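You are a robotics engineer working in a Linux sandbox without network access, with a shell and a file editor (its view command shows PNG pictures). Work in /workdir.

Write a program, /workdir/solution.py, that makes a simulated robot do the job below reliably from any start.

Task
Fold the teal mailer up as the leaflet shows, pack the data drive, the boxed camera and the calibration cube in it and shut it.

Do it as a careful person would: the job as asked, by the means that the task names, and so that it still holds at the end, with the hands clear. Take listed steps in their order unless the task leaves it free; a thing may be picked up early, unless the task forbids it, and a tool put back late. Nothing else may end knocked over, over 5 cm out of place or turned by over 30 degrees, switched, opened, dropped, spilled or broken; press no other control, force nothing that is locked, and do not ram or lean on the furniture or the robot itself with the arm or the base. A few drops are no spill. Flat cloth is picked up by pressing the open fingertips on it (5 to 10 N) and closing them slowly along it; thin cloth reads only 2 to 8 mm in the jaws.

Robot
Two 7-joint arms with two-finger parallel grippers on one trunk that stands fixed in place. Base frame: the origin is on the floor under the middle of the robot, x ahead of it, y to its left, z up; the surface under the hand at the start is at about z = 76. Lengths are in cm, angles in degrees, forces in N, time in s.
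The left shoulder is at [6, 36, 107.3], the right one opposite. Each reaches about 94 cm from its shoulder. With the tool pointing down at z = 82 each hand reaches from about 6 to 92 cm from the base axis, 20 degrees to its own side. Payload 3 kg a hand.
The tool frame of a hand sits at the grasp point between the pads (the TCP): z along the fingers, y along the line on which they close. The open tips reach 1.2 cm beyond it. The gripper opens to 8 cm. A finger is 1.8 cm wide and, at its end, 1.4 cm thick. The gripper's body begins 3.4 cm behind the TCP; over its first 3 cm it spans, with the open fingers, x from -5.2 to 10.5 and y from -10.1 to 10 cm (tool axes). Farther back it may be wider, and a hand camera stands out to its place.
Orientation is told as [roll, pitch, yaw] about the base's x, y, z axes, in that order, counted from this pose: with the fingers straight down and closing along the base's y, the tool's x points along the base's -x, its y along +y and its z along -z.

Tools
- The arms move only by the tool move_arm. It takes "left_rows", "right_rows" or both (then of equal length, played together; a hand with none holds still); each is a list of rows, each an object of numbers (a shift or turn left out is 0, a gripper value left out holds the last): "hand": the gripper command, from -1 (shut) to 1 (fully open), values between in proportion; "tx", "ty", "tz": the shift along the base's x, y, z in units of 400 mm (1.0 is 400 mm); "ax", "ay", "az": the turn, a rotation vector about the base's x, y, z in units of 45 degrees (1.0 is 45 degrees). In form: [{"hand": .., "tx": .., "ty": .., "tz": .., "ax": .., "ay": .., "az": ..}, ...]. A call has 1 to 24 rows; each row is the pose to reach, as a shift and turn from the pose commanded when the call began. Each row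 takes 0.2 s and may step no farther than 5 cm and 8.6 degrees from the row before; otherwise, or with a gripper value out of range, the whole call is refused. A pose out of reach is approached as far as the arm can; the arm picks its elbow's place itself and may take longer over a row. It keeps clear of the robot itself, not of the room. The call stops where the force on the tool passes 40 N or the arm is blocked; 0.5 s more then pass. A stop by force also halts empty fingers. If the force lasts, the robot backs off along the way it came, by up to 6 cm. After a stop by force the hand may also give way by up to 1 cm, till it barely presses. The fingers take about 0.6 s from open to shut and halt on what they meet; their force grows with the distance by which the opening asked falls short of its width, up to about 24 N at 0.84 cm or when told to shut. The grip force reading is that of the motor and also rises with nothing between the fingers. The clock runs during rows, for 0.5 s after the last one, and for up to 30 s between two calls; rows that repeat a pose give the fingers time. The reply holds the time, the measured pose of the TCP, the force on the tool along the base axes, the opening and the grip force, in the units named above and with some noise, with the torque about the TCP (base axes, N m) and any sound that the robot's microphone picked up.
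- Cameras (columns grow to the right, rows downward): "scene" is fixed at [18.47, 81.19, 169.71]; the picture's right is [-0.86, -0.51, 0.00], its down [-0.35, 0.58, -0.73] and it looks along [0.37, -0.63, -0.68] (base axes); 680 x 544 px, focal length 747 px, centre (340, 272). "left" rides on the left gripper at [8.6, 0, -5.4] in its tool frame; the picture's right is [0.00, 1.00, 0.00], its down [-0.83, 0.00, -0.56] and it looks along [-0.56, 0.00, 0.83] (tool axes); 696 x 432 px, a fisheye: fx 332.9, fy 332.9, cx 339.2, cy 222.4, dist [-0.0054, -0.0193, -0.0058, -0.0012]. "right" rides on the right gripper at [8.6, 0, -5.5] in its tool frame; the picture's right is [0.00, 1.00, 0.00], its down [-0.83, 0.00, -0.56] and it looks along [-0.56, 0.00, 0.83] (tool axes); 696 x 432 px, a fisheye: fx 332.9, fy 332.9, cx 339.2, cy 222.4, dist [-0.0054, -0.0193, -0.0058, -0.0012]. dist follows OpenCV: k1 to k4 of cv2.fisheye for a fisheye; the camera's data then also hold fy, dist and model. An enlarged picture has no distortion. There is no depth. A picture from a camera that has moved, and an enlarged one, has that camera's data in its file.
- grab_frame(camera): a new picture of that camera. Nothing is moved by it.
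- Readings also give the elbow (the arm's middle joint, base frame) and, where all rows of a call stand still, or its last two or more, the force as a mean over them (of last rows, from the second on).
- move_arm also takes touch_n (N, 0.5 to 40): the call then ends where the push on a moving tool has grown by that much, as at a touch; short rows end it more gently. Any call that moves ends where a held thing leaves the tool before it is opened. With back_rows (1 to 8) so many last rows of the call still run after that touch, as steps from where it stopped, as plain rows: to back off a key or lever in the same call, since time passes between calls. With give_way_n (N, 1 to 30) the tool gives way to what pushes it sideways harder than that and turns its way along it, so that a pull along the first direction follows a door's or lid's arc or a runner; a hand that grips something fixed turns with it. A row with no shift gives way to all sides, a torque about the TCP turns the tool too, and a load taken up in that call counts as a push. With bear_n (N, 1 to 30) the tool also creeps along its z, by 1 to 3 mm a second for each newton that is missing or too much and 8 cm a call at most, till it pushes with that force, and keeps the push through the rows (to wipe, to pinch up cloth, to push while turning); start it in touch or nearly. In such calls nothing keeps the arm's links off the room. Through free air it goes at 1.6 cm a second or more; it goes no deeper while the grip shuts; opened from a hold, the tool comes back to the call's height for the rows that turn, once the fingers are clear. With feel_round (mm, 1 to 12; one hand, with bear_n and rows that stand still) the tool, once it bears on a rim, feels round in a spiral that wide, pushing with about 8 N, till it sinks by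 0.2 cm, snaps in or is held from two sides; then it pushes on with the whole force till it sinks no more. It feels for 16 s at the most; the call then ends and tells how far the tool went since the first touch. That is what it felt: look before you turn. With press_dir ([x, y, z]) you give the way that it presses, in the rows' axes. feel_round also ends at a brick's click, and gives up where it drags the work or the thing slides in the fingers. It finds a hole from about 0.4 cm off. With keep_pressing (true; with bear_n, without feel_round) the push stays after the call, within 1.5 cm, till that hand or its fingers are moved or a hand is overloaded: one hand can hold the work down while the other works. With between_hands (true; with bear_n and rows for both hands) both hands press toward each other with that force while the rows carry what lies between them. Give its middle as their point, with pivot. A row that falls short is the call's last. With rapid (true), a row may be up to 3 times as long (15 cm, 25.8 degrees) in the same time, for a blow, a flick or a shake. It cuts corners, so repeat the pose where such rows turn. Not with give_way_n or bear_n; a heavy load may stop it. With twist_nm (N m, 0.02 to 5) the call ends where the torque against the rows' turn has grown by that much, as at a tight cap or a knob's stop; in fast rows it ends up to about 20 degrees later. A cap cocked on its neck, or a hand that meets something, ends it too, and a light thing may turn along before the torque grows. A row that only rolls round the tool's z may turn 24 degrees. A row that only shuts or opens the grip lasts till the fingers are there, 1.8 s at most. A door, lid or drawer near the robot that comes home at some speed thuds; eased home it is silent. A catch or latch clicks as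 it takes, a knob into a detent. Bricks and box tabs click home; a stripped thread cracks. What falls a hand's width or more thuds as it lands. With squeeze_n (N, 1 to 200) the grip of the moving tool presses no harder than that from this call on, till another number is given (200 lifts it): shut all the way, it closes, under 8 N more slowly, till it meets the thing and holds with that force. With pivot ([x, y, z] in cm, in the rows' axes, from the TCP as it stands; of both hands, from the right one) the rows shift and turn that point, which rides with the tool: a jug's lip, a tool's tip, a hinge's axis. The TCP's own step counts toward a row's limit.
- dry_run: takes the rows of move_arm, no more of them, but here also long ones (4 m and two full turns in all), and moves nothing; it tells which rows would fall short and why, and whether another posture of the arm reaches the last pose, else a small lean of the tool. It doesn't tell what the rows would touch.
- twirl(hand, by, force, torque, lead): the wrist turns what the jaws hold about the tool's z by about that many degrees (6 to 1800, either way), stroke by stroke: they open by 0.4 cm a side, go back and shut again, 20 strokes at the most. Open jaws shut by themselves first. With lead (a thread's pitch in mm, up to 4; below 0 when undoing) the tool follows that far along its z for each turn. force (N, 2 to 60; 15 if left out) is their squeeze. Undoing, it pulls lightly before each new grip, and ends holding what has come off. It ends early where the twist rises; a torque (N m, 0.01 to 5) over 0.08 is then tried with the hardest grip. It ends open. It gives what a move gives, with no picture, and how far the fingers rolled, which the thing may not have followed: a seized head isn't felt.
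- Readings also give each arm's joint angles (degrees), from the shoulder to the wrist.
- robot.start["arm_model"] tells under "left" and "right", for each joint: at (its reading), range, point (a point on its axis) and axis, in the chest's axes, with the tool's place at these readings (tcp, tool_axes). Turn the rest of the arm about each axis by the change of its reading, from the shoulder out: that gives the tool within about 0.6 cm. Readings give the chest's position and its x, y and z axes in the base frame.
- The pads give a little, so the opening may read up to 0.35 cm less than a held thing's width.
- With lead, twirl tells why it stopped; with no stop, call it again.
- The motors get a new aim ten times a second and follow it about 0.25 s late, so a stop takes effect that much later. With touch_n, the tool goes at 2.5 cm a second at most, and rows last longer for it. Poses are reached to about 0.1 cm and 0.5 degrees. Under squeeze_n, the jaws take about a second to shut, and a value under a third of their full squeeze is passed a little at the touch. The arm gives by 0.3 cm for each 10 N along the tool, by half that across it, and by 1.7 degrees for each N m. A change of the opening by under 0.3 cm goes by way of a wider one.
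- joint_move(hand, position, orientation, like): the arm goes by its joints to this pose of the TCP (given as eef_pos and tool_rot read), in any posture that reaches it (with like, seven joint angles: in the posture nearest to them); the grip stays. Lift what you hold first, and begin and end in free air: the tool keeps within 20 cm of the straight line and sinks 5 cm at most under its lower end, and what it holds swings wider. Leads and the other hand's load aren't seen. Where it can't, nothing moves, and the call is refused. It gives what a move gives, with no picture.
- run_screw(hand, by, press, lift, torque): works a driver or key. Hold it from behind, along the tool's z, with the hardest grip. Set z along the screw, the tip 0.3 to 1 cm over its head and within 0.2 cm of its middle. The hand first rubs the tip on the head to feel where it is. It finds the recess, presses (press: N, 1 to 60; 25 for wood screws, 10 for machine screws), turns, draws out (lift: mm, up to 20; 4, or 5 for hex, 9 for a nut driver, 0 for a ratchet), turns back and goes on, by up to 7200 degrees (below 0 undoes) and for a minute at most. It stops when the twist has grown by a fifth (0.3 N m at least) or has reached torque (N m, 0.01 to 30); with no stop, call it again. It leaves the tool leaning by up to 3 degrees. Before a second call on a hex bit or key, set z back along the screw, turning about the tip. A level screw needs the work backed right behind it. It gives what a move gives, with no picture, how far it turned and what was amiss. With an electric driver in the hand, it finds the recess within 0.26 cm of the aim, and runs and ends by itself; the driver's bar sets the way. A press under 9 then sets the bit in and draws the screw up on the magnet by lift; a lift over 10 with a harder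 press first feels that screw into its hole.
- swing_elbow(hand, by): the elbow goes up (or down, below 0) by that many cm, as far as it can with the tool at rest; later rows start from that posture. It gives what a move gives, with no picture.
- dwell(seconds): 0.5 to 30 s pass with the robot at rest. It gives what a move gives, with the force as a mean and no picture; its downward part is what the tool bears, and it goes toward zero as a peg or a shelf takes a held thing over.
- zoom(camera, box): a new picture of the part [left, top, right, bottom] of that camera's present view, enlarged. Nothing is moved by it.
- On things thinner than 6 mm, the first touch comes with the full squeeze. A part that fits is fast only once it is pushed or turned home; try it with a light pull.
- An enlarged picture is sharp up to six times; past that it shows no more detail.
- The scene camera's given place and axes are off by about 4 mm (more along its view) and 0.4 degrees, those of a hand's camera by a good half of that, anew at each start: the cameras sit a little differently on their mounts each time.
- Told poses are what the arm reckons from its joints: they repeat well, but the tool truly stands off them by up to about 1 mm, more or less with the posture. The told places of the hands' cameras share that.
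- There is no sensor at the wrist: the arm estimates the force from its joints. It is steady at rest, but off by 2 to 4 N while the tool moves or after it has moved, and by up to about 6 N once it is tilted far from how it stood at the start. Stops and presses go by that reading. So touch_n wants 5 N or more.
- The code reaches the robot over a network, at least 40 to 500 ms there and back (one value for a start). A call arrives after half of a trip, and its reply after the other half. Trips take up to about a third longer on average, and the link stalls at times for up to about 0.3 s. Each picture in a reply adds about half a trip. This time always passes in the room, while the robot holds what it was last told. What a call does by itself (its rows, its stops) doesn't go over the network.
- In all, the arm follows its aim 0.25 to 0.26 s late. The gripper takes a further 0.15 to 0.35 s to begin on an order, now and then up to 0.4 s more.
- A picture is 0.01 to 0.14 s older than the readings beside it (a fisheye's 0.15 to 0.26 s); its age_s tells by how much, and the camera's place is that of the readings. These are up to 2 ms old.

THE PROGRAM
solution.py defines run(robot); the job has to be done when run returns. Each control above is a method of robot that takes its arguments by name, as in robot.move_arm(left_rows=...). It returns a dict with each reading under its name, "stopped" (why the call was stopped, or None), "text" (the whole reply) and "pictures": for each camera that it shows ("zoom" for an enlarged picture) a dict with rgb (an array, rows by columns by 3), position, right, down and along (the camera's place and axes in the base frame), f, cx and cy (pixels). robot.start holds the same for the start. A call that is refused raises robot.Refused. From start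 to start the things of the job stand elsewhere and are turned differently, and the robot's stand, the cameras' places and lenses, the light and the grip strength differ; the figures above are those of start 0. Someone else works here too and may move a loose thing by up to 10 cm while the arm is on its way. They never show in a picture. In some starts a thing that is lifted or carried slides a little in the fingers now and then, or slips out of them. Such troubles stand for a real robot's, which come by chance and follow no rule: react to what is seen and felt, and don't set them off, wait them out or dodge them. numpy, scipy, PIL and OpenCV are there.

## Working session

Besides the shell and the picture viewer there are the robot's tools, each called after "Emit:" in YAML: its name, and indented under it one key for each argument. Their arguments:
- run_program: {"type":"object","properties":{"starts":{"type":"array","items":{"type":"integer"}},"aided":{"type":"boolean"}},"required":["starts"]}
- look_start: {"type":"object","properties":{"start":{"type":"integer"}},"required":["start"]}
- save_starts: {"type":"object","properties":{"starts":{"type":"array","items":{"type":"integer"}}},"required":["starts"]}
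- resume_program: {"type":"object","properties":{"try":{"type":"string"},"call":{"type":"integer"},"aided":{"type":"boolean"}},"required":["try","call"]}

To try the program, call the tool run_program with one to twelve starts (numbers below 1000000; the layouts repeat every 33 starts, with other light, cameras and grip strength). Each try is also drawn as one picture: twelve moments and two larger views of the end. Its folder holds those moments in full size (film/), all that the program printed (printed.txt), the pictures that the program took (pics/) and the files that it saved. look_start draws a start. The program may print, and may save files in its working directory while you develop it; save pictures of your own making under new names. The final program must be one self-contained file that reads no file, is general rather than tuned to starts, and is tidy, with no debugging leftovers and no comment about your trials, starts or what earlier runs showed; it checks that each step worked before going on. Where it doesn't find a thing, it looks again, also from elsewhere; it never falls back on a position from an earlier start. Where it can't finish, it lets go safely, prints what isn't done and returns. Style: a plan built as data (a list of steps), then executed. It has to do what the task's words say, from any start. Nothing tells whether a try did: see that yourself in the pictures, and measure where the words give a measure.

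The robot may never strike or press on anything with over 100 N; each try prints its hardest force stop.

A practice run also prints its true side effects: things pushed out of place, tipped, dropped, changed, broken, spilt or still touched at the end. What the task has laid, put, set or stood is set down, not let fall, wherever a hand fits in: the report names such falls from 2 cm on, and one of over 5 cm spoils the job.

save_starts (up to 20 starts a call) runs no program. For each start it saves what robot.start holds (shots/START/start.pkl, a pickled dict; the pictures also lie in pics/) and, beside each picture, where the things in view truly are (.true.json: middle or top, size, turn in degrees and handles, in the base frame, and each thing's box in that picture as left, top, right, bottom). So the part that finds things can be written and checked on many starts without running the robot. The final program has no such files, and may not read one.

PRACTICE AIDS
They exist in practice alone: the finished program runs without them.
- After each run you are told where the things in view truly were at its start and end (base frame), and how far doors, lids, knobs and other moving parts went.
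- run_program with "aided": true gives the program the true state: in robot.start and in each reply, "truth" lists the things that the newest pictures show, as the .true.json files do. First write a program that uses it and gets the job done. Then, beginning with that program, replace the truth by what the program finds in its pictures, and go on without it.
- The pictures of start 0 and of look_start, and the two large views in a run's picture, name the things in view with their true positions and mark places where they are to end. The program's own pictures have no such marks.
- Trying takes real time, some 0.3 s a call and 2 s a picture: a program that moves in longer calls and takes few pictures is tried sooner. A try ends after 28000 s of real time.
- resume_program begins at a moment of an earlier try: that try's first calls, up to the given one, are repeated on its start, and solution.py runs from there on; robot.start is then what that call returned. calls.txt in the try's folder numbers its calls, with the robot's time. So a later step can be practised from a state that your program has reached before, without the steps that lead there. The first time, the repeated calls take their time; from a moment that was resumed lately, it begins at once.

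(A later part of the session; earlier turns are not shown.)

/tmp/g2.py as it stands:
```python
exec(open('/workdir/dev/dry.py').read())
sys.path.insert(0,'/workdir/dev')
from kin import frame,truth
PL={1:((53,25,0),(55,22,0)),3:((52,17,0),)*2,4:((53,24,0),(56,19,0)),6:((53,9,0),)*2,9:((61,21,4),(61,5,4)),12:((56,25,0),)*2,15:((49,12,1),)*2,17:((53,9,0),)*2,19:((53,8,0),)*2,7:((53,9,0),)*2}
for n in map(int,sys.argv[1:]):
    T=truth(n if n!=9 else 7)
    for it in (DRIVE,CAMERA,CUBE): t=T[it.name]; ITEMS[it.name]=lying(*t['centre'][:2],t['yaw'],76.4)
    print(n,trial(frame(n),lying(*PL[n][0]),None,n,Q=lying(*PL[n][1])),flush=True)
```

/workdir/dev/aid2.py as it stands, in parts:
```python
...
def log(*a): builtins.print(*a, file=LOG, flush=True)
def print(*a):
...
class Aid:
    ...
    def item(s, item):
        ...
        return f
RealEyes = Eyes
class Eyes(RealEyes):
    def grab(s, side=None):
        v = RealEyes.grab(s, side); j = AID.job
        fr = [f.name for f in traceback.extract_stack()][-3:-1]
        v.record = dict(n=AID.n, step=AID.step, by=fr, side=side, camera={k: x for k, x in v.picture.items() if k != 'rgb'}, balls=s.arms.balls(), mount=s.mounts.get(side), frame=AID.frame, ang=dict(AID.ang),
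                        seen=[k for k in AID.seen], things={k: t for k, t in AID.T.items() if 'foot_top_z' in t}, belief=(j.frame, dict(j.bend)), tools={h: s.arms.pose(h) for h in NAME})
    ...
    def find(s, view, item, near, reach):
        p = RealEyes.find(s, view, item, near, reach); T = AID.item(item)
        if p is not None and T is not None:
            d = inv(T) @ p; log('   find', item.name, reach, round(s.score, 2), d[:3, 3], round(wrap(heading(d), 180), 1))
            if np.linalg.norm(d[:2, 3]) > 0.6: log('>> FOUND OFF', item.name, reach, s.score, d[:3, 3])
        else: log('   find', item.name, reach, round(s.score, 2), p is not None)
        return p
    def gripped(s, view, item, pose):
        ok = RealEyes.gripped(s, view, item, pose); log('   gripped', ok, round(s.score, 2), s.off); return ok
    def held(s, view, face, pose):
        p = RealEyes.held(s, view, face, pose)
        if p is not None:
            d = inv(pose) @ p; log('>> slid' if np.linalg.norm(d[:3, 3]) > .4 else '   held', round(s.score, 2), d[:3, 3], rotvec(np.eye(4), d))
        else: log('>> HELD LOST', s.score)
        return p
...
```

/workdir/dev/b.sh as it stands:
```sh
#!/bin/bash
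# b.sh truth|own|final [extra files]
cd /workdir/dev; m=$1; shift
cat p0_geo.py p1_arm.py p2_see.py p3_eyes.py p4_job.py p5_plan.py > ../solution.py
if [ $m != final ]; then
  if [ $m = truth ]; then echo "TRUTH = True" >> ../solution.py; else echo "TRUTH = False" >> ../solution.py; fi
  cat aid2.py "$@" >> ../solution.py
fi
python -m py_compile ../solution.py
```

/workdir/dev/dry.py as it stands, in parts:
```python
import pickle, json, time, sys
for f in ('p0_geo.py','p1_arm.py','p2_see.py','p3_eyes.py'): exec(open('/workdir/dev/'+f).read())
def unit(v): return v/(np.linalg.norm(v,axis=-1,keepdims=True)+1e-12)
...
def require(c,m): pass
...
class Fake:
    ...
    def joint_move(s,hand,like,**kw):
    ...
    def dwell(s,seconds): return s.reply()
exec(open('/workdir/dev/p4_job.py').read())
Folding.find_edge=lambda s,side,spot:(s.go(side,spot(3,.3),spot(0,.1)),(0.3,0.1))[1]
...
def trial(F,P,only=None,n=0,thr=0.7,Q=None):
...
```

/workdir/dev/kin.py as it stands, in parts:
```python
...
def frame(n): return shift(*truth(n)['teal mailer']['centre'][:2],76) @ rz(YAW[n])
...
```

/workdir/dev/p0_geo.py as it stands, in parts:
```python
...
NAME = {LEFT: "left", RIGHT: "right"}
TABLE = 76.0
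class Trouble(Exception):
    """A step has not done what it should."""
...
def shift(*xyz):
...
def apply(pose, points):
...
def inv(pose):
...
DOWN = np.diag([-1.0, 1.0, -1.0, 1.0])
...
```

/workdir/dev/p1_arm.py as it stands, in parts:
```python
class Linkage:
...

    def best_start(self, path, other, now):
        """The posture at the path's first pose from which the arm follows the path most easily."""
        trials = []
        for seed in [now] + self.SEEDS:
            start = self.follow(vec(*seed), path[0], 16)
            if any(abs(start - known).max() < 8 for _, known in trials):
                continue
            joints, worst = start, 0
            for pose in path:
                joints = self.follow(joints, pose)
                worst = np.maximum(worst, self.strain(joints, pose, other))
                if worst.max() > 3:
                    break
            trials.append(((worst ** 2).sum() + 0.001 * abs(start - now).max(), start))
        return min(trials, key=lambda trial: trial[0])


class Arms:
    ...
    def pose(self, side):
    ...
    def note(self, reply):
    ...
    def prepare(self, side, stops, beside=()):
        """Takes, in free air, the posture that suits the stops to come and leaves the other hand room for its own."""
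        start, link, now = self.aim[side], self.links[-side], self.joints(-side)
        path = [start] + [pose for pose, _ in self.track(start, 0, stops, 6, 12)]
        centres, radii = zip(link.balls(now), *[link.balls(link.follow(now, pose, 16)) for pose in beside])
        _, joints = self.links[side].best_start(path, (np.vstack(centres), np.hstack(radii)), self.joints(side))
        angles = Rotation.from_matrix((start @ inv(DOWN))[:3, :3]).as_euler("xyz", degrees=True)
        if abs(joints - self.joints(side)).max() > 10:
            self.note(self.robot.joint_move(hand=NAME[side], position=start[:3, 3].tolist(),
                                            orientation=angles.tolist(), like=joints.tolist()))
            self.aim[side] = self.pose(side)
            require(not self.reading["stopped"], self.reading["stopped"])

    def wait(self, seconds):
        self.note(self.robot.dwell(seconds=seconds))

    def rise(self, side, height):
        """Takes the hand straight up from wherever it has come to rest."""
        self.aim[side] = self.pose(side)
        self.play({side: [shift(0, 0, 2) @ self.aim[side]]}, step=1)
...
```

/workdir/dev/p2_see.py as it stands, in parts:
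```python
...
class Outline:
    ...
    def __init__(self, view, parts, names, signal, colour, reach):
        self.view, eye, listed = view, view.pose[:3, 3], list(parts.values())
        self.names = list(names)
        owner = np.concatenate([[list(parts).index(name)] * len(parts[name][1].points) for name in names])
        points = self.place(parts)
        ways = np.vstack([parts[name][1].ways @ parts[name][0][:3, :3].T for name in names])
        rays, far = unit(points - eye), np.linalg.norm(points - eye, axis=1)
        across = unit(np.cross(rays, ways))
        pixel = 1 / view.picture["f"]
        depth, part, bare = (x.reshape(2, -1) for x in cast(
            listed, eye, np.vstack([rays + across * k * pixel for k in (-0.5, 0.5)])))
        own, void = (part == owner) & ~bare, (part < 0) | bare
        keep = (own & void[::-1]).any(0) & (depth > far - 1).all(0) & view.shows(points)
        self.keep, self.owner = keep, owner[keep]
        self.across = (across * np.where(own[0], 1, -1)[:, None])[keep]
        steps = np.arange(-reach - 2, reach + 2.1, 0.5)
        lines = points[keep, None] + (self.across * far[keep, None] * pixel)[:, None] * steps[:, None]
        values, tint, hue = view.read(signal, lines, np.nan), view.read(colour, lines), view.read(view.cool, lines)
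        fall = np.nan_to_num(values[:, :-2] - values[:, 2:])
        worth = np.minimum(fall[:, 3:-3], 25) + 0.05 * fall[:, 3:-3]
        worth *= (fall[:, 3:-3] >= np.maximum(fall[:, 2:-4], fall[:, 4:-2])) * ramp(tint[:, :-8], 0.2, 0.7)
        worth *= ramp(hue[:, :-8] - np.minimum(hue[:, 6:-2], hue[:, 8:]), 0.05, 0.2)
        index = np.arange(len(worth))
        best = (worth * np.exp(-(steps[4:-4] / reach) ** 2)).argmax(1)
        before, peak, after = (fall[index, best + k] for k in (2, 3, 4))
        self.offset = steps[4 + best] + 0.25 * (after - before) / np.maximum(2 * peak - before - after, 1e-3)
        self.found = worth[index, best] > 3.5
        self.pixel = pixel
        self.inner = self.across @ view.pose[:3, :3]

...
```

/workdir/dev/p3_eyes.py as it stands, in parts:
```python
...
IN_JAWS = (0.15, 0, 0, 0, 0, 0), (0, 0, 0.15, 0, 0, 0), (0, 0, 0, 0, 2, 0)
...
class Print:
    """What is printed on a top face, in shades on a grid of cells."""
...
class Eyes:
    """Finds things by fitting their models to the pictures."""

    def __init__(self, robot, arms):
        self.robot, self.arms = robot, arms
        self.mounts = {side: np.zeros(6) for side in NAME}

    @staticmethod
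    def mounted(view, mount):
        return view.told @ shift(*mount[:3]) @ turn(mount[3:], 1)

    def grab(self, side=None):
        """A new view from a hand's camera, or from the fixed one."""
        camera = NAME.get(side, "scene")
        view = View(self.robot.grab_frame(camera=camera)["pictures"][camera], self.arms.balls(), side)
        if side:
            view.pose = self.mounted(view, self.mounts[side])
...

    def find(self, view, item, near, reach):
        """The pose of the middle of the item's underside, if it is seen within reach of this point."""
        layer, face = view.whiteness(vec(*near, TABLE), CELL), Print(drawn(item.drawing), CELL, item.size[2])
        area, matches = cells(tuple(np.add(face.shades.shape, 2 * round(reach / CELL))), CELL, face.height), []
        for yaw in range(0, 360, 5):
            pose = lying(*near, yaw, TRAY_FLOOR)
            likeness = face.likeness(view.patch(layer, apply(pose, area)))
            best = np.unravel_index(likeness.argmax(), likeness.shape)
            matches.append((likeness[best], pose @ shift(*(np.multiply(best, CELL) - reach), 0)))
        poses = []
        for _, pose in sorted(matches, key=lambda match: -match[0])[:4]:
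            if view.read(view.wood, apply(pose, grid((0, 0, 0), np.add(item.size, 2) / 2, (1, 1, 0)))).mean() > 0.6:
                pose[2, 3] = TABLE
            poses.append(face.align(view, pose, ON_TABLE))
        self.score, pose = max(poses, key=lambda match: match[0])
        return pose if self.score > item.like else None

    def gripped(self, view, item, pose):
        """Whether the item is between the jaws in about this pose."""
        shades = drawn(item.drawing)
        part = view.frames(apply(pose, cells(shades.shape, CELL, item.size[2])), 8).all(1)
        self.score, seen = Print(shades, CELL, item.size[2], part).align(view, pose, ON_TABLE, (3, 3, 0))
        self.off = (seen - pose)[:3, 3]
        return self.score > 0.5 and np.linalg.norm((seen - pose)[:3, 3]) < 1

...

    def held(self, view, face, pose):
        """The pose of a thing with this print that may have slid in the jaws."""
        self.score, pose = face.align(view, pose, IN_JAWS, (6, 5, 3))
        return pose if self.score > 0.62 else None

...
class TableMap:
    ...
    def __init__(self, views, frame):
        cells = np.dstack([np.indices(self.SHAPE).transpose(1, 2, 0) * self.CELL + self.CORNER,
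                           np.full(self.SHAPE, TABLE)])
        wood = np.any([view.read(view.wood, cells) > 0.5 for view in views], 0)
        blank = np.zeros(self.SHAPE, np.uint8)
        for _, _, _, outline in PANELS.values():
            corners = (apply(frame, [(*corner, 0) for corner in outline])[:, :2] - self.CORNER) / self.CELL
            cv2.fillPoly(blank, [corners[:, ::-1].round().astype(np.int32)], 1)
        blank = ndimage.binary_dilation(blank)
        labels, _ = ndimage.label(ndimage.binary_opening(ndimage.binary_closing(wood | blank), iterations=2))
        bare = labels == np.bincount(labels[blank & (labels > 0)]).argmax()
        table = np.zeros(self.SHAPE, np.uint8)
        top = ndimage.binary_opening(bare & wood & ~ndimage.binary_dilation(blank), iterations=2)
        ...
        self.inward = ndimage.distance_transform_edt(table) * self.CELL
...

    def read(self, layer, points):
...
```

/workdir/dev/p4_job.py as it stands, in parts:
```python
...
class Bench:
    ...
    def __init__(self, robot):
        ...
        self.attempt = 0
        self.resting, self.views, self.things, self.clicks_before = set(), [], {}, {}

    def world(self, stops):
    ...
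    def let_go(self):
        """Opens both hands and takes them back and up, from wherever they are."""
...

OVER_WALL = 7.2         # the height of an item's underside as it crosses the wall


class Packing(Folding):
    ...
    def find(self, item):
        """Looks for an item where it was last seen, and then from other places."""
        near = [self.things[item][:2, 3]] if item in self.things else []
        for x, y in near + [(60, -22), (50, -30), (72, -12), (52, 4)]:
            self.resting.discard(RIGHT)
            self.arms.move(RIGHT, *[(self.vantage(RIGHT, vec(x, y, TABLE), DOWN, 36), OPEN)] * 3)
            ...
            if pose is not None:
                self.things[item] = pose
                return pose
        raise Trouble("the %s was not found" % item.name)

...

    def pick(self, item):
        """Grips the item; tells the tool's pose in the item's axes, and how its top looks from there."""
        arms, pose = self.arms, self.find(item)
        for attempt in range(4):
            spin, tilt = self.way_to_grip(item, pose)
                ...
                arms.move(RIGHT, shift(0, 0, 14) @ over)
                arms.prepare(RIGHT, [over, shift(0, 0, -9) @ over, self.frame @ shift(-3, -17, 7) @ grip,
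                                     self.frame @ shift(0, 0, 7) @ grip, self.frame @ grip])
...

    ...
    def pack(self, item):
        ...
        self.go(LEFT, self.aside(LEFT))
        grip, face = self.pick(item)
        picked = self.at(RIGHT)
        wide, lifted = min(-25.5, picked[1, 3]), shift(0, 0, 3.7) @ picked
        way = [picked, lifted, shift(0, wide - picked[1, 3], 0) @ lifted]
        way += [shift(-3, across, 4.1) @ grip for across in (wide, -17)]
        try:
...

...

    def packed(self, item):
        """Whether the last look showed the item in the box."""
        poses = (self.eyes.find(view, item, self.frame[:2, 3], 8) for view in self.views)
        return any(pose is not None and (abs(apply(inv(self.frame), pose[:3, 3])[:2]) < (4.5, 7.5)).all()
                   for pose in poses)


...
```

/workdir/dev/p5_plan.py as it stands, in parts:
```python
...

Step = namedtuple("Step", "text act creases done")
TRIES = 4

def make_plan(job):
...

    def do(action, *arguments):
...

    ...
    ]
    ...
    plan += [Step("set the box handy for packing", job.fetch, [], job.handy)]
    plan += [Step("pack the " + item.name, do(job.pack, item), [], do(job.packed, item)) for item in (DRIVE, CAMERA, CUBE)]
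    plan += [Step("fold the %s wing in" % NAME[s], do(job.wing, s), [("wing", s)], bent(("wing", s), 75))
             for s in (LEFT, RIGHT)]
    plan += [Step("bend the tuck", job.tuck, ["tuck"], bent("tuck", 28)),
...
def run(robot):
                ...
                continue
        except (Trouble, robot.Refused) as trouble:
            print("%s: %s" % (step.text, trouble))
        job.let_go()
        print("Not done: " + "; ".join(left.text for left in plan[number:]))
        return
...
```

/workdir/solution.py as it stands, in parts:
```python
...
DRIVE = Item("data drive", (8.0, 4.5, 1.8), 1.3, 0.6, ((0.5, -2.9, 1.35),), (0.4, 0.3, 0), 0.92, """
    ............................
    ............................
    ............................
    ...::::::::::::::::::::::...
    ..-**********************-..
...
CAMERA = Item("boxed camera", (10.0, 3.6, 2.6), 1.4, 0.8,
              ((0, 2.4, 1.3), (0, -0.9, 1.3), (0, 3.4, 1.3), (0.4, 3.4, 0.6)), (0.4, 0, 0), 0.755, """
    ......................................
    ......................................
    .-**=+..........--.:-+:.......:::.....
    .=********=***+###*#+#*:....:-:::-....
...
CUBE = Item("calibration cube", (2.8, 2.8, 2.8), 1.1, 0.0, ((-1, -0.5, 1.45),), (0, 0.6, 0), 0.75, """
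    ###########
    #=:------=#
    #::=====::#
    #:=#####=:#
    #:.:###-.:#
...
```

```bash
cd /workdir/dev; export OMP_NUM_THREADS=1; python - <<'E'
def edit(f,*pairs):
    s=open(f).read()
    for a,b in pairs:
        assert s.count(a)==1,(f,a,s.count(a))
        s=s.replace(a,b)
    open(f,'w').write(s)
edit('p3_eyes.py',
('''        self.score, pose = max(poses, key=lambda match: match[0])
        return pose if self.score > item.like else None

    def gripped(self, view, item, pose):''','''        likeness, pose = max(poses, key=lambda match: match[0])
        return pose if likeness > item.like else None

    @staticmethod
    def gripped(view, item, pose):'''),
('''    def find(self, view, item, near, reach):''','''    @staticmethod
    def find(view, item, near, reach):'''),
('''        self.score, seen = Print(''','''        likeness, seen = Print('''),
('''        self.off = (seen - pose)[:3, 3]
        return self.score > 0.5 and''','''        return likeness > 0.5 and'''),
('''    def held(self, view, face, pose):''','''    @staticmethod
    def held(view, face, pose):'''),
('''        self.score, pose = face.align(view, pose, IN_JAWS, (6, 5, 3))
        return pose if self.score > 0.62 else None''','''        likeness, pose = face.align(view, pose, IN_JAWS, (6, 5, 3))
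        return pose if likeness > 0.62 else None'''),
('''        cells = np.dstack([np.indices(self.SHAPE).transpose(1, 2, 0) * self.CELL + self.CORNER,
                           np.full(self.SHAPE, TABLE)])
        wood = np.any([view.read(view.wood, cells) > 0.5''','''        spots = np.dstack([np.indices(self.SHAPE).transpose(1, 2, 0) * self.CELL + self.CORNER,
                           np.full(self.SHAPE, TABLE)])
        wood = np.any([view.read(view.wood, spots) > 0.5'''),
)
edit('p1_arm.py',
('''    def best_start(self, path, other, now):
        """The posture at the path's first pose from which the arm follows the path most easily."""''',
'''    def good_starts(self, path, other, now):
        """The postures at the path's first pose from which the arm follows the path most easily, the best first."""'''),
('''        return min(trials, key=lambda trial: trial[0])
''','''        trials.sort(key=lambda trial: trial[0])
        return [start for cost, start in trials if cost < trials[0][0] + 0.5]
'''),
('''        _, joints = self.links[side].best_start(path, (np.vstack(centres), np.hstack(radii)), self.joints(side))
        angles = Rotation.from_matrix((start @ inv(DOWN))[:3, :3]).as_euler("xyz", degrees=True)
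        if abs(joints - self.joints(side)).max() > 10:
            self.note(self.robot.joint_move(hand=NAME[side], position=start[:3, 3].tolist(),
                                            orientation=angles.tolist(), like=joints.tolist()))
            self.aim[side] = self.pose(side)
            require(not self.reading["stopped"], self.reading["stopped"])
''','''        angles = Rotation.from_matrix((start @ inv(DOWN))[:3, :3]).as_euler("xyz", degrees=True)
        for joints in self.links[side].good_starts(path, (np.vstack(centres), np.hstack(radii)), self.joints(side)):
            if abs(joints - self.joints(side)).max() > 10:
                try:
                    self.note(self.robot.joint_move(hand=NAME[side], position=start[:3, 3].tolist(),
                                                    orientation=angles.tolist(), like=joints.tolist()))
                except self.robot.Refused:
                    continue
                self.aim[side] = self.pose(side)
                require(not self.reading["stopped"], self.reading["stopped"])
            return
        raise Trouble("the %s arm found no way into a fit posture" % NAME[side])
'''),
)
edit('p4_job.py',
('for across in (wide, -17)]','for across in (wide, -19.5)]'),
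('self.frame @ shift(-3, -17, 7) @ grip','self.frame @ shift(-3, -19.5, 7) @ grip'),
)
edit('aid2.py',
('RealEyes = Eyes\n','''RealEyes = Eyes
_align = Print.align
def align(*a):
    r = _align(*a); SCORES.append(r); return r
SCORES = []; Print.align = align
'''),
("p = RealEyes.find(s, view, item, near, reach); T","p = RealEyes.find(view, item, near, reach); s.score = max(x[0] for x in SCORES[-4:]); T"),
("ok = RealEyes.gripped(s, view, item, pose); log('   gripped', ok, round(s.score, 2), s.off)","ok = RealEyes.gripped(view, item, pose); log('   gripped', ok, round(SCORES[-1][0], 2), (SCORES[-1][1] - pose)[:3, 3])"),
("p = RealEyes.held(s, view, face, pose)\n","p = RealEyes.held(view, face, pose); s.score = SCORES[-1][0]\n"),
)
E
grep -n "best_start\|\.score\|\.off\b" *.py | grep -v "^p[0-5].*bak" | cut -c1-140; cat dry.py | head -60
```

```text
aid2.py:102:        p = RealEyes.find(view, item, near, reach); s.score = max(x[0] for x in SCORES[-4:]); T = AID.item(item)
aid2.py:104:            d = inv(T) @ p; log('   find', item.name, reach, round(s.score, 2), d[:3, 3], round(wrap(heading(d), 180), 1))
aid2.py:105:            if np.linalg.norm(d[:2, 3]) > 0.6: log('>> FOUND OFF', item.name, reach, s.score, d[:3, 3])
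aid2.py:106:        else: log('   find', item.name, reach, round(s.score, 2), p is not None)
aid2.py:111:        p = RealEyes.held(view, face, pose); s.score = SCORES[-1][0]
aid2.py:113:            d = inv(pose) @ p; log('>> slid' if np.linalg.norm(d[:3, 3]) > .4 else '   held', round(s.score, 2), d[:3, 3], rotve
aid2.py:114:        else: log('>> HELD LOST', s.score)
k2.py:8:    c,q=K[s].best_start(path,far,K[s].at); q0=q; w=0; lo=99
tf.py:19:    return kind,name,vis,E.score,d[0,3],d[1,3],d[2,3],wrap(heading(d),90 if it is CUBE else 180),run[-7:],i,time.time()-t0,P
th.py:8:            if name not in F: E.gripped(v,it,pose@rz(-spin)); out+=f" |{name[-4]} g{E.score:.2f} {np.linalg.norm(E.off):.2f}"; F[nam
th.py:10:            if p is None: out+=f' LOST{E.score:.2f}'; continue
th.py:11:            d=apply(inv(pose)@p,(0,0,it.size[2]/2))-(0,0,it.size[2]/2); dt=tc-F[name][1]; out+=f" h{E.score:.2f} {d[0]:.2f},{d[2]:.
th2.py:14:                E.gripped(v,it,pose@rz(-spin)); best.append((E.score,spin,np.linalg.norm(E.off)))
th2.py:19:            if p is None: out+=f' LOST{E.score:.2f}'; continue
th2.py:21:            out+=f" h{E.score:.2f} e{e[0]:.1f},{e[2]:.1f}".replace('-0.0','0').replace('0.0','0')
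import pickle, json, time, sys
for f in ('p0_geo.py','p1_arm.py','p2_see.py','p3_eyes.py'): exec(open('/workdir/dev/'+f).read())
def unit(v): return v/(np.linalg.norm(v,axis=-1,keepdims=True)+1e-12)
np.set_printoptions(precision=1,suppress=True,linewidth=190)
CREASES=[k for k in PANELS if k!='base']
def require(c,m): pass
class Eyes:
    def __init__(s,*a): pass
    def grab(s,*a): pass
    def measure(s,v,f,b,c): return f,b
    def confirms(s,*a): return True
    def find(s,v,item,*a): return ITEMS[item.name]
    def held(s,v,f,pose): return pose
    def gripped(s,*a): return True
    def learn(s,*a): pass
ITEMS={}
class Map:
    def __init__(s,P): s.P=P
    def best_place(s,*a): return s.P
class Fake:
    class Refused(Exception): pass
    def __init__(s,n=0):
        s.start=dict(pickle.load(open(f'/workdir/shots/{n}/start.pkl','rb')))
        s.K={h:Linkage(s.start['arm_model'][NAME[h]],s.start['chest position']) for h in NAME}
        s.q={h:vec(*s.start[NAME[h]+'_joint angles']) for h in NAME}; s.T={h:s.K[h].forward(s.q[h])[0] for h in NAME}; s.g={h:8. for h in NAME}; s.reset()
    def reset(s): s.w={h:np.zeros(6) for h in NAME}; s.sp={h:99 for h in NAME}; s.jm=0
    def reply(s,stopped=None):
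        r={'stopped':stopped,'text':'heard: click, click'}
        for h,n in NAME.items():
            r[n+'_eef_pos']=s.T[h][:3,3]; r[n+'_tool_rot']=Rotation.from_matrix((s.T[h]@inv(DOWN))[:3,:3]).as_euler('xyz',degrees=True)
            r[n+'_contact_force']=(0,0,0); r[n+'_grip_width']=s.g[h]; r[n+'_joint angles']=s.q[h]
        return r
    def move_arm(s,left_rows=(),right_rows=(),touch_n=None,**kw):
        R={1:left_rows,-1:right_rows}; T0=dict(s.T); n=max(map(len,R.values()))
        for i in range(n if not touch_n else max(1,round(n*.55))):
            for h,rows in R.items():
                if not rows: continue
                r=rows[i]; s.T[h]=shift(r['tx']*40,r['ty']*40,r['tz']*40)@turn((r['ax'],r['ay'],r['az']),45,T0[h][:3,3])@T0[h]; s.g[h]=r['hand']*4+4
                s.q[h]=s.K[h].follow(s.q[h],s.T[h]); s.w[h]=np.maximum(s.w[h],s.K[h].strain(s.q[h],s.T[h],s.K[-h].balls(s.q[-h]))); s.sp[h]=min(s.sp[h],s.K[h].spare(s.T[h]))
        return s.reply('touch' if touch_n else None)
    def joint_move(s,hand,like,**kw):
        h=1 if hand=='left' else -1; s.jm=max(s.jm,abs(vec(*like)-s.q[h]).max()); s.q[h]=vec(*like); return s.reply()
    def dwell(s,seconds): return s.reply()
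exec(open('/workdir/dev/p4_job.py').read())
Folding.find_edge=lambda s,side,spot:(s.go(side,spot(3,.3),spot(0,.1)),(0.3,0.1))[1]
Packing.holds=lambda s,i:True
Arms.touch=lambda s,side,goal,force=6,step=.3:s.play({side:[goal]},step=step) and False
def trial(F,P,only=None,n=0,thr=0.7,Q=None):
    R=Fake(n); j=Job(R); j.frame=F; j.place=P; j.map=Map(P); j.look(); out=''
    steps=[('tip',j.tip_base),('fw',j.front_wall),('bw',j.back_wall)]+[(f'e{w[0]}{"LR"[s<0]}',lambda s=s,w=w:j.ear(s,w)) for s in (-1,1) for w in ('back','front')]+[('rb',j.right_back_wall),('sL',lambda:j.side_wall(1)),('sR',lambda:j.side_wall(-1)),('fe',j.fetch),('pd',lambda:j.pack(DRIVE)),('pc',lambda:j.pack(CAMERA)),('pk',lambda:j.pack(CUBE)),('wL',lambda:j.wing(1)),('wR',lambda:j.wing(-1)),('tu',j.tuck),('sh',j.shut)]
    for k,f in steps:
        if only and k not in only: continue
        if k=='fe' and Q is not None: j.place=Q
        if k=='rb': j.bend['back']=76
        if k=='fw' and j.bend['back']==0: j.bend.update(front=45,back=28)
        if k[0]=='w': j.bend['back']=86
        R.reset(); f(); j.look()
        for h in NAME:
            bad=[f'{n}{x:.1f}' for n,x in zip(('miss','lim','q6','arm','trunk','table'),R.w[h]) if x>thr]
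            if bad or R.sp[h]<1: out+=f' {k}{"LR"[h<0].lower()}:'+','.join(bad)+(f',sp{R.sp[h]:.1f}' if R.sp[h]<1 else '')
```

```bash
cd /workdir/dev; python - <<'E'
import glob,re
for run in sorted(glob.glob('/workdir/runs/06[567]*')):
    L=open(run+'/log.txt').read().split('\n'); out=run[-11:]; cur=[]
    for l in L:
        if l.startswith('====='): cur=[]
        m=re.match(r'\s+find (\w+) (\w+) (\d+) ([\d.]+) (\S+)',l)
        if m: cur.append((int(m[3]),m[4],m[5]!='False'))
        if l.startswith('----') and cur:
            k=max(i for i,c in enumerate(cur) if c[0]!=8) if any(c[0]!=8 for c in cur) else -1
            out+=' | '+' '.join(c[1][1:]+('' if c[2] else 'x') for c in cur if c[0]!=8)+' > '+' '.join(c[1][1:]+('' if c[2] else 'x') for c in cur[k+1:])
    print(out[:170])
E
```

```text
/065_start0 | .99 .99 .99 .99 > .98 | .86 .94 > .9 | .94 .98 > .9
065_start11 | .99 .99 > .98 | .9 .94 > .88 | .92 .98 > .88
065_start13 | .99 .99 > .97 | .91 .96 > .86 | .91 .98 > .86
065_start14 | .99 .0 .99 .0 > .97 | .92 .9 > .84 | .95 .98 > .79
065_start16 | .98 .0 > .98 | .84 .91 > .89 | .89 .98 .93 .97 .93 .98 .93 .97 > .58x .64x
065_start17 | .99 .99 > .97 | .89 .87 > .89 | .92 .98 > .91
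065_start18 | .99 .99 > .98 | .87 .92 > .9 | .91 .98 > .89
065_start19 | .99 .99 > .98 | .91 .95 > .91 | .95 .99 > .85
/065_start3 | .99 .99 > .99 | .91 .94 > .9 | .96 .98 .95 .98 > .94
066_start34 | .99 .99 .93 .95 > .98 | .92 .97 > .88 | .95 .98 > .87
066_start36 | .99 .99 > .99 | .91 .92 > .85 | .96 .98 > .86
066_start39 | .99 .99 > .98 | .88 .89 .94 .9 > .86 | .95 .98 > .89
066_start42 | .97 .99 > .98 | .9 .94 > .9 | .89 .97 > .88
066_start45
066_start48 | .99 .99 > .97 | .86 .95 > .88 | .93 .98 > .79
066_start49 | .99 .0 > .97 | .87 .91 > .76 | .91 .99 > .82
066_start52 | .99 .99 > .98 | .91 .95 > .92 | .95 .99 > .88
067_start34 | .99 .99 > .99 | .92 .97 .88 .97 > .89 | .95 .98 > .87
067_start39 | .99 .99 > .98 | .88 .89 > .87 | .95 .98 > .89
067_start42 | .97 .99 > .98 | .9 .96 > .91 | .89 .98 > .9
067_start45 | .96 .0 > .99 | .85 .91 > .9 | .65x .63x .89 .98 > .89
067_start48 | .99 .99 > .98 | .85 .94 > .88 | .92 .98 > .8
067_start49 | .99 .0 > .98 | .84 .92 > .71x .88 | .91 .98 > .85
067_start69 | .99 .99 > .98 | .92 .96 > .86 | .96 .98 > .88
067_start78 | .94 .0 > .97 | .81 .92 > .87 | .65x .59x .84 .97 > .83
```

```bash
cd /workdir/dev; export OMP_NUM_THREADS=1; python - <<'E'
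def edit(f,*pairs):
    s=open(f).read()
    for a,b in pairs:
        assert s.count(a)==1,(f,a,s.count(a))
        s=s.replace(a,b)
    open(f,'w').write(s)
edit('p4_job.py',
('''        self.resting, self.views, self.things, self.clicks_before = set(), [], {}, {}
''','''        self.resting, self.views, self.clicks_before = set(), [], {}
        self.things, self.tray, self.stowed = {}, [], set()
'''),
('''        """Looks for an item where it was last seen, and then from other places."""
        near = [self.things[item][:2, 3]] if item in self.things else []
        for x, y in near + [(60, -22), (50, -30), (72, -12), (52, 4)]:
''','''        """Looks for an item where it was last seen, where the first one lay, and then all over the table."""
        near = [self.things[item][:2, 3]] if item in self.things else []
        for x, y in near + self.tray + LOOKOUTS:
'''),
('''                self.things[item] = pose
                return pose
''','''                self.things[item], self.tray = pose, self.tray or [pose[:2, 3]]
                return pose
'''),
('''OVER_WALL = 7.2         # the height of an item's underside as it crosses the wall
''','''OVER_WALL = 7.2         # the height of an item's underside as it crosses the wall
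LOOKOUTS = [(60, -22), (50, -30), (72, -12), (52, 4), (74, -34), (42, -12)]
'''),
('''    def pick(self, item):
        """Grips the item; tells the tool's pose in the item's axes, and how its top looks from there."""
        arms, pose = self.arms, self.find(item)
''','''    def pick(self, item, pose):
        """Grips the item; tells the tool's pose in the item's axes, and how its top looks from there."""
        arms = self.arms
'''),
('''        grip, face = self.pick(item)
''','''        pose = self.find(item)
        if self.inside(pose):
            self.stowed.add(item)
            return
        grip, face = self.pick(item, pose)
'''),
('''    def packed(self, item):
        """Whether the last look showed the item in the box."""
        poses = (self.eyes.find(view, item, self.frame[:2, 3], 8) for view in self.views)
        return any(pose is not None and (abs(apply(inv(self.frame), pose[:3, 3])[:2]) < (4.5, 7.5)).all()
                   for pose in poses)
''','''    def inside(self, pose):
        return pose is not None and (abs(apply(inv(self.frame), pose[:3, 3])[:2]) < (4.5, 7.5)).all()

    def packed(self, item):
        """Whether the item has been seen in the box."""
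        return item in self.stowed or any(self.inside(self.eyes.find(view, item, self.frame[:2, 3], 8))
                                          for view in self.views)
'''),
)
edit('p5_plan.py',
('''    plan += [Step("pack the " + item.name, do(job.pack, item), [], do(job.packed, item)) for item in (DRIVE, CAMERA, CUBE)]
''','''    plan += [Step("pack the " + item.name, do(job.pack, item), [], do(job.packed, item))
             for item in (DRIVE, CAMERA, CUBE)]
'''),
('''Step = namedtuple("Step", "text act creases done")
''','''# act does a step; the creases are measured after it (None: no look is needed); done is its check.
Step = namedtuple("Step", "text act creases done")
'''),
('''        except (Trouble, robot.Refused) as trouble:
            print("%s: %s" % (step.text, trouble))
        job.let_go()
''','''        except (Trouble, robot.Refused, ValueError) as trouble:
            print("%s: %s" % (step.text, trouble))
        job.let_go()
'''),
)
s=open('p0_geo.py').read()
if not s.startswith('"""'):
    s='''"""Folds the teal mailer, packs the data drive, the boxed camera and the calibration cube in it, and shuts it.

The mailer is a model of hinged panels that is fitted to the hands' pictures after every step; the items are found
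by the print on their tops.  One hand holds the card while the other folds it, always past the wanted angle, because
it springs back.  make_plan lists the steps with their checks, and run carries them out.  Units: cm, degrees, N.
"""
'''+s
open('p0_geo.py','w').write(s)
E
./b.sh final; awk 'length>120{print FILENAME": "FNR": "length}' ../solution.py; python -m pyflakes ../solution.py 2>&1 | head; python - <<'E'
import ast,re
src=open('/workdir/solution.py').read(); t=ast.parse(src)
names=[n.name for n in ast.walk(t) if isinstance(n,(ast.FunctionDef,ast.ClassDef))]+[x.id for n in t.body if isinstance(n,ast.Assign) for y in n.targets for x in ast.walk(y) if isinstance(x,ast.Name)]
print([n for n in names if len(re.findall(r'\b'+n+r'\b',src))<2], len(src.split('\n')))
print([a for a in set(re.findall(r'self\.(\w+)',src)) if len(re.findall(r'\.'+a+r'\b',src))<2])
E
grep -n "#" ../solution.py | grep -v "^[0-9]*: *[#.:=*+-]*$" | cut -c1-170
```

```text
python3.13: No module named pyflakes
[] 1722
['way_to_grip', 'latch', 'strain', 'rows_done', 'owner', 'lookout', 'pick', 'lower', 'find_edge', 'scan', 'above_walls', 'put_back', 'SEEDS']
30:# ---------------------------------------------------------------- geometry
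95:# ---------------------------------------------------------------- the mailer
96:# Mailer axes: origin on the table under the middle of the base, u towards the
97:# lid, v to the left, w up.  Outlines are those of the flat blank, in cm.
100:HINGE_U, HINGE_V = 5.65, 9.33        # creases round the base
101:WALL = 5.78                          # height of a wall above its crease
102:EAR_V, WING_V = 8.99, 8.16           # creases of the ears and the wings
103:LID_U, TUCK_U = 11.46, 22.4          # creases of the lid and the tuck
148:# ---------------------------------------------------------------- the hands
151:TIP = 1.2            # from the grasp point to the fingertips
152:FINGER = 1.4         # a finger's thickness
153:HALF_PAD = 0.88      # half of a finger's width
331:            return int(sprung[1]) - 1       # card that was only being pushed has snapped off the fingers
334:            return int(short[-1][0])        # the arm could only come near to a pose on the way
398:# ---------------------------------------------------------------- pictures
578:LEAST = dict.fromkeys(("lid", ("outer", LEFT), ("outer", RIGHT)), -1)      # creases that are never bent backward
579:ANYWHERE = (57, 14, 0), (9, 11, 17)        # the middle and the steps to each side of a search of the whole table
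582:ON_TABLE = (0.15, 0, 0, 0, 0, 0), (0, 0.15, 0, 0, 0, 0), (0, 0, 0, 0, 0, 2)      # ways for an item to move
594:    return np.transpose([[".:-=+*#".index(letter) for letter in row] for row in drawing.split()][::-1])
635:# depth, behind: where the fingertips grip an item, from the middle of its top; route: its underside's way in the box,
636:# on which the camera nudges the drive aside; leeway: how far to shift that way if it is blocked;
637:# like: the correlation that its print has with a picture of it at the least.
680:    ###########""")
928:# What a place has to offer: points (u, v, radius) with bare table round them, points that must be on the table,
929:# and points with the farthest that they may be from a shoulder.
942:# ---------------------------------------------------------------- the work
1148:        self.frame = self.frame @ shift(-1.5, 0, 0)         # draws the tuck's end out from under what stands behind it
1230:            drop = np.interp(angle, (29, 60, 90), (2.7, 1.5, 1.9))      # keeps the lid in tension, and so straight
1296:        leaning = put(along_u(-s, 10, -18), (-HINGE_U - 0.1, -s * 6.4, 3.6))        # clear of the upright lid
1379:OVER_WALL = 7.2         # the height of an item's underside as it crosses the wall
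1463:                return []                   # it rests on another item and is still clear of the lid
1655:# ---------------------------------------------------------------- the plan
1657:# act does a step; the creases are measured after it (None: no look is needed); done is its check.
```

```bash
cd /workdir/dev; export OMP_NUM_THREADS=1; sed -i 's/        self.keep, self.owner = keep, owner\[keep\]/        self.keep = keep/' p2_see.py; sed -i 's/      # keeps the lid in tension, and so straight/      # pulls at the lid, so as not to kink it/' p4_job.py; grep -n "owner" *.py | cut -c1-120; timeout 400 python g2.py 0 6 9 12 2>&1 | cut -c1-200; ./b.sh final; tail -50 ../solution.py
```

```text
p2_see.py:143:        owner = np.concatenate([[list(parts).index(name)] * len(parts[name][1].points) for name in names])
p2_see.py:151:        own, void = (part == owner) & ~bare, (part < 0) | bare
0 (55,1,-16)(53,9,0)(53,9,0) 0.9s sLr:arm0.6 sRl:arm0.6
6 (43,12,5)(52,10,0)(52,10,0) 0.9s tipl:lim0.8 ebLl:lim0.6 sLr:arm0.6 sRl:arm0.6 pcr:lim1.0,q60.6
9 (64,15,5)(61,18,4)(60,9,0) 0.9s sLr:arm0.6 sRl:arm0.6
12 (67,30,4)(55,23,0)(55,23,0) 0.8s tipr:,sp0.4 sLr:arm0.6 sRl:arm0.6
        Step("break the creases of the front and back walls", job.tip_base, walls, bent("front", 20)),
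        Step("stand the front wall up", job.front_wall, ["front"], bent("front", 80)),
        Step("stand the back wall up", job.back_wall, ["back"], bent("back", 78)),
    ]
    plan += [Step("fold the %s %s ear in" % (NAME[s], wall), do(job.ear, s, wall), [wall, (wall + " ear", s)],
                  bent((wall + " ear", s), 75)) for s in (RIGHT, LEFT) for wall in ("back", "front")]
    plan += [Step("bring the back wall upright", job.right_back_wall, ["back"], bent("back", 84))]
    plan += [Step("fold the %s side wall over and lock it" % NAME[s], do(job.side_wall, s), [("outer", s)],
                  lambda s=s: job.clicked(s) and job.doubled(s)) for s in (LEFT, RIGHT)]
    plan += [Step("set the box handy for packing", job.fetch, [], job.handy)]
    plan += [Step("pack the " + item.name, do(job.pack, item), [], do(job.packed, item))
             for item in (DRIVE, CAMERA, CUBE)]
    plan += [Step("fold the %s wing in" % NAME[s], do(job.wing, s), [("wing", s)], bent(("wing", s), 75))
             for s in (LEFT, RIGHT)]
    plan += [Step("bend the tuck", job.tuck, ["tuck"], bent("tuck", 28)),
             Step("shut the lid with the tuck inside", job.shut, ["lid", "tuck"], job.is_shut)]
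    return plan


def carry_out(job, step, refused):
    """Does a step, and does it again from a new look till its check holds."""
    for job.attempt in range(TRIES):
        if step.done():
            return True
        try:
            if job.place is not None and job.bend["front"] > 20 and job.astray():
                job.fetch()
            else:
                step.act()
        except (Trouble, refused) as trouble:
            print("%s: %s" % (step.text, trouble))
            job.let_go()
        if step.creases is not None:
            job.look(*step.creases)
    return step.done()


def run(robot):
    job = Job(robot)
    plan = make_plan(job)
    for number, step in enumerate(plan):
        try:
            if carry_out(job, step, robot.Refused):
                continue
        except (Trouble, robot.Refused, ValueError) as trouble:
            print("%s: %s" % (step.text, trouble))
        job.let_go()
        print("Not done: " + "; ".join(left.text for left in plan[number:]))
        return
    print("The mailer is folded, packed and shut.")
```

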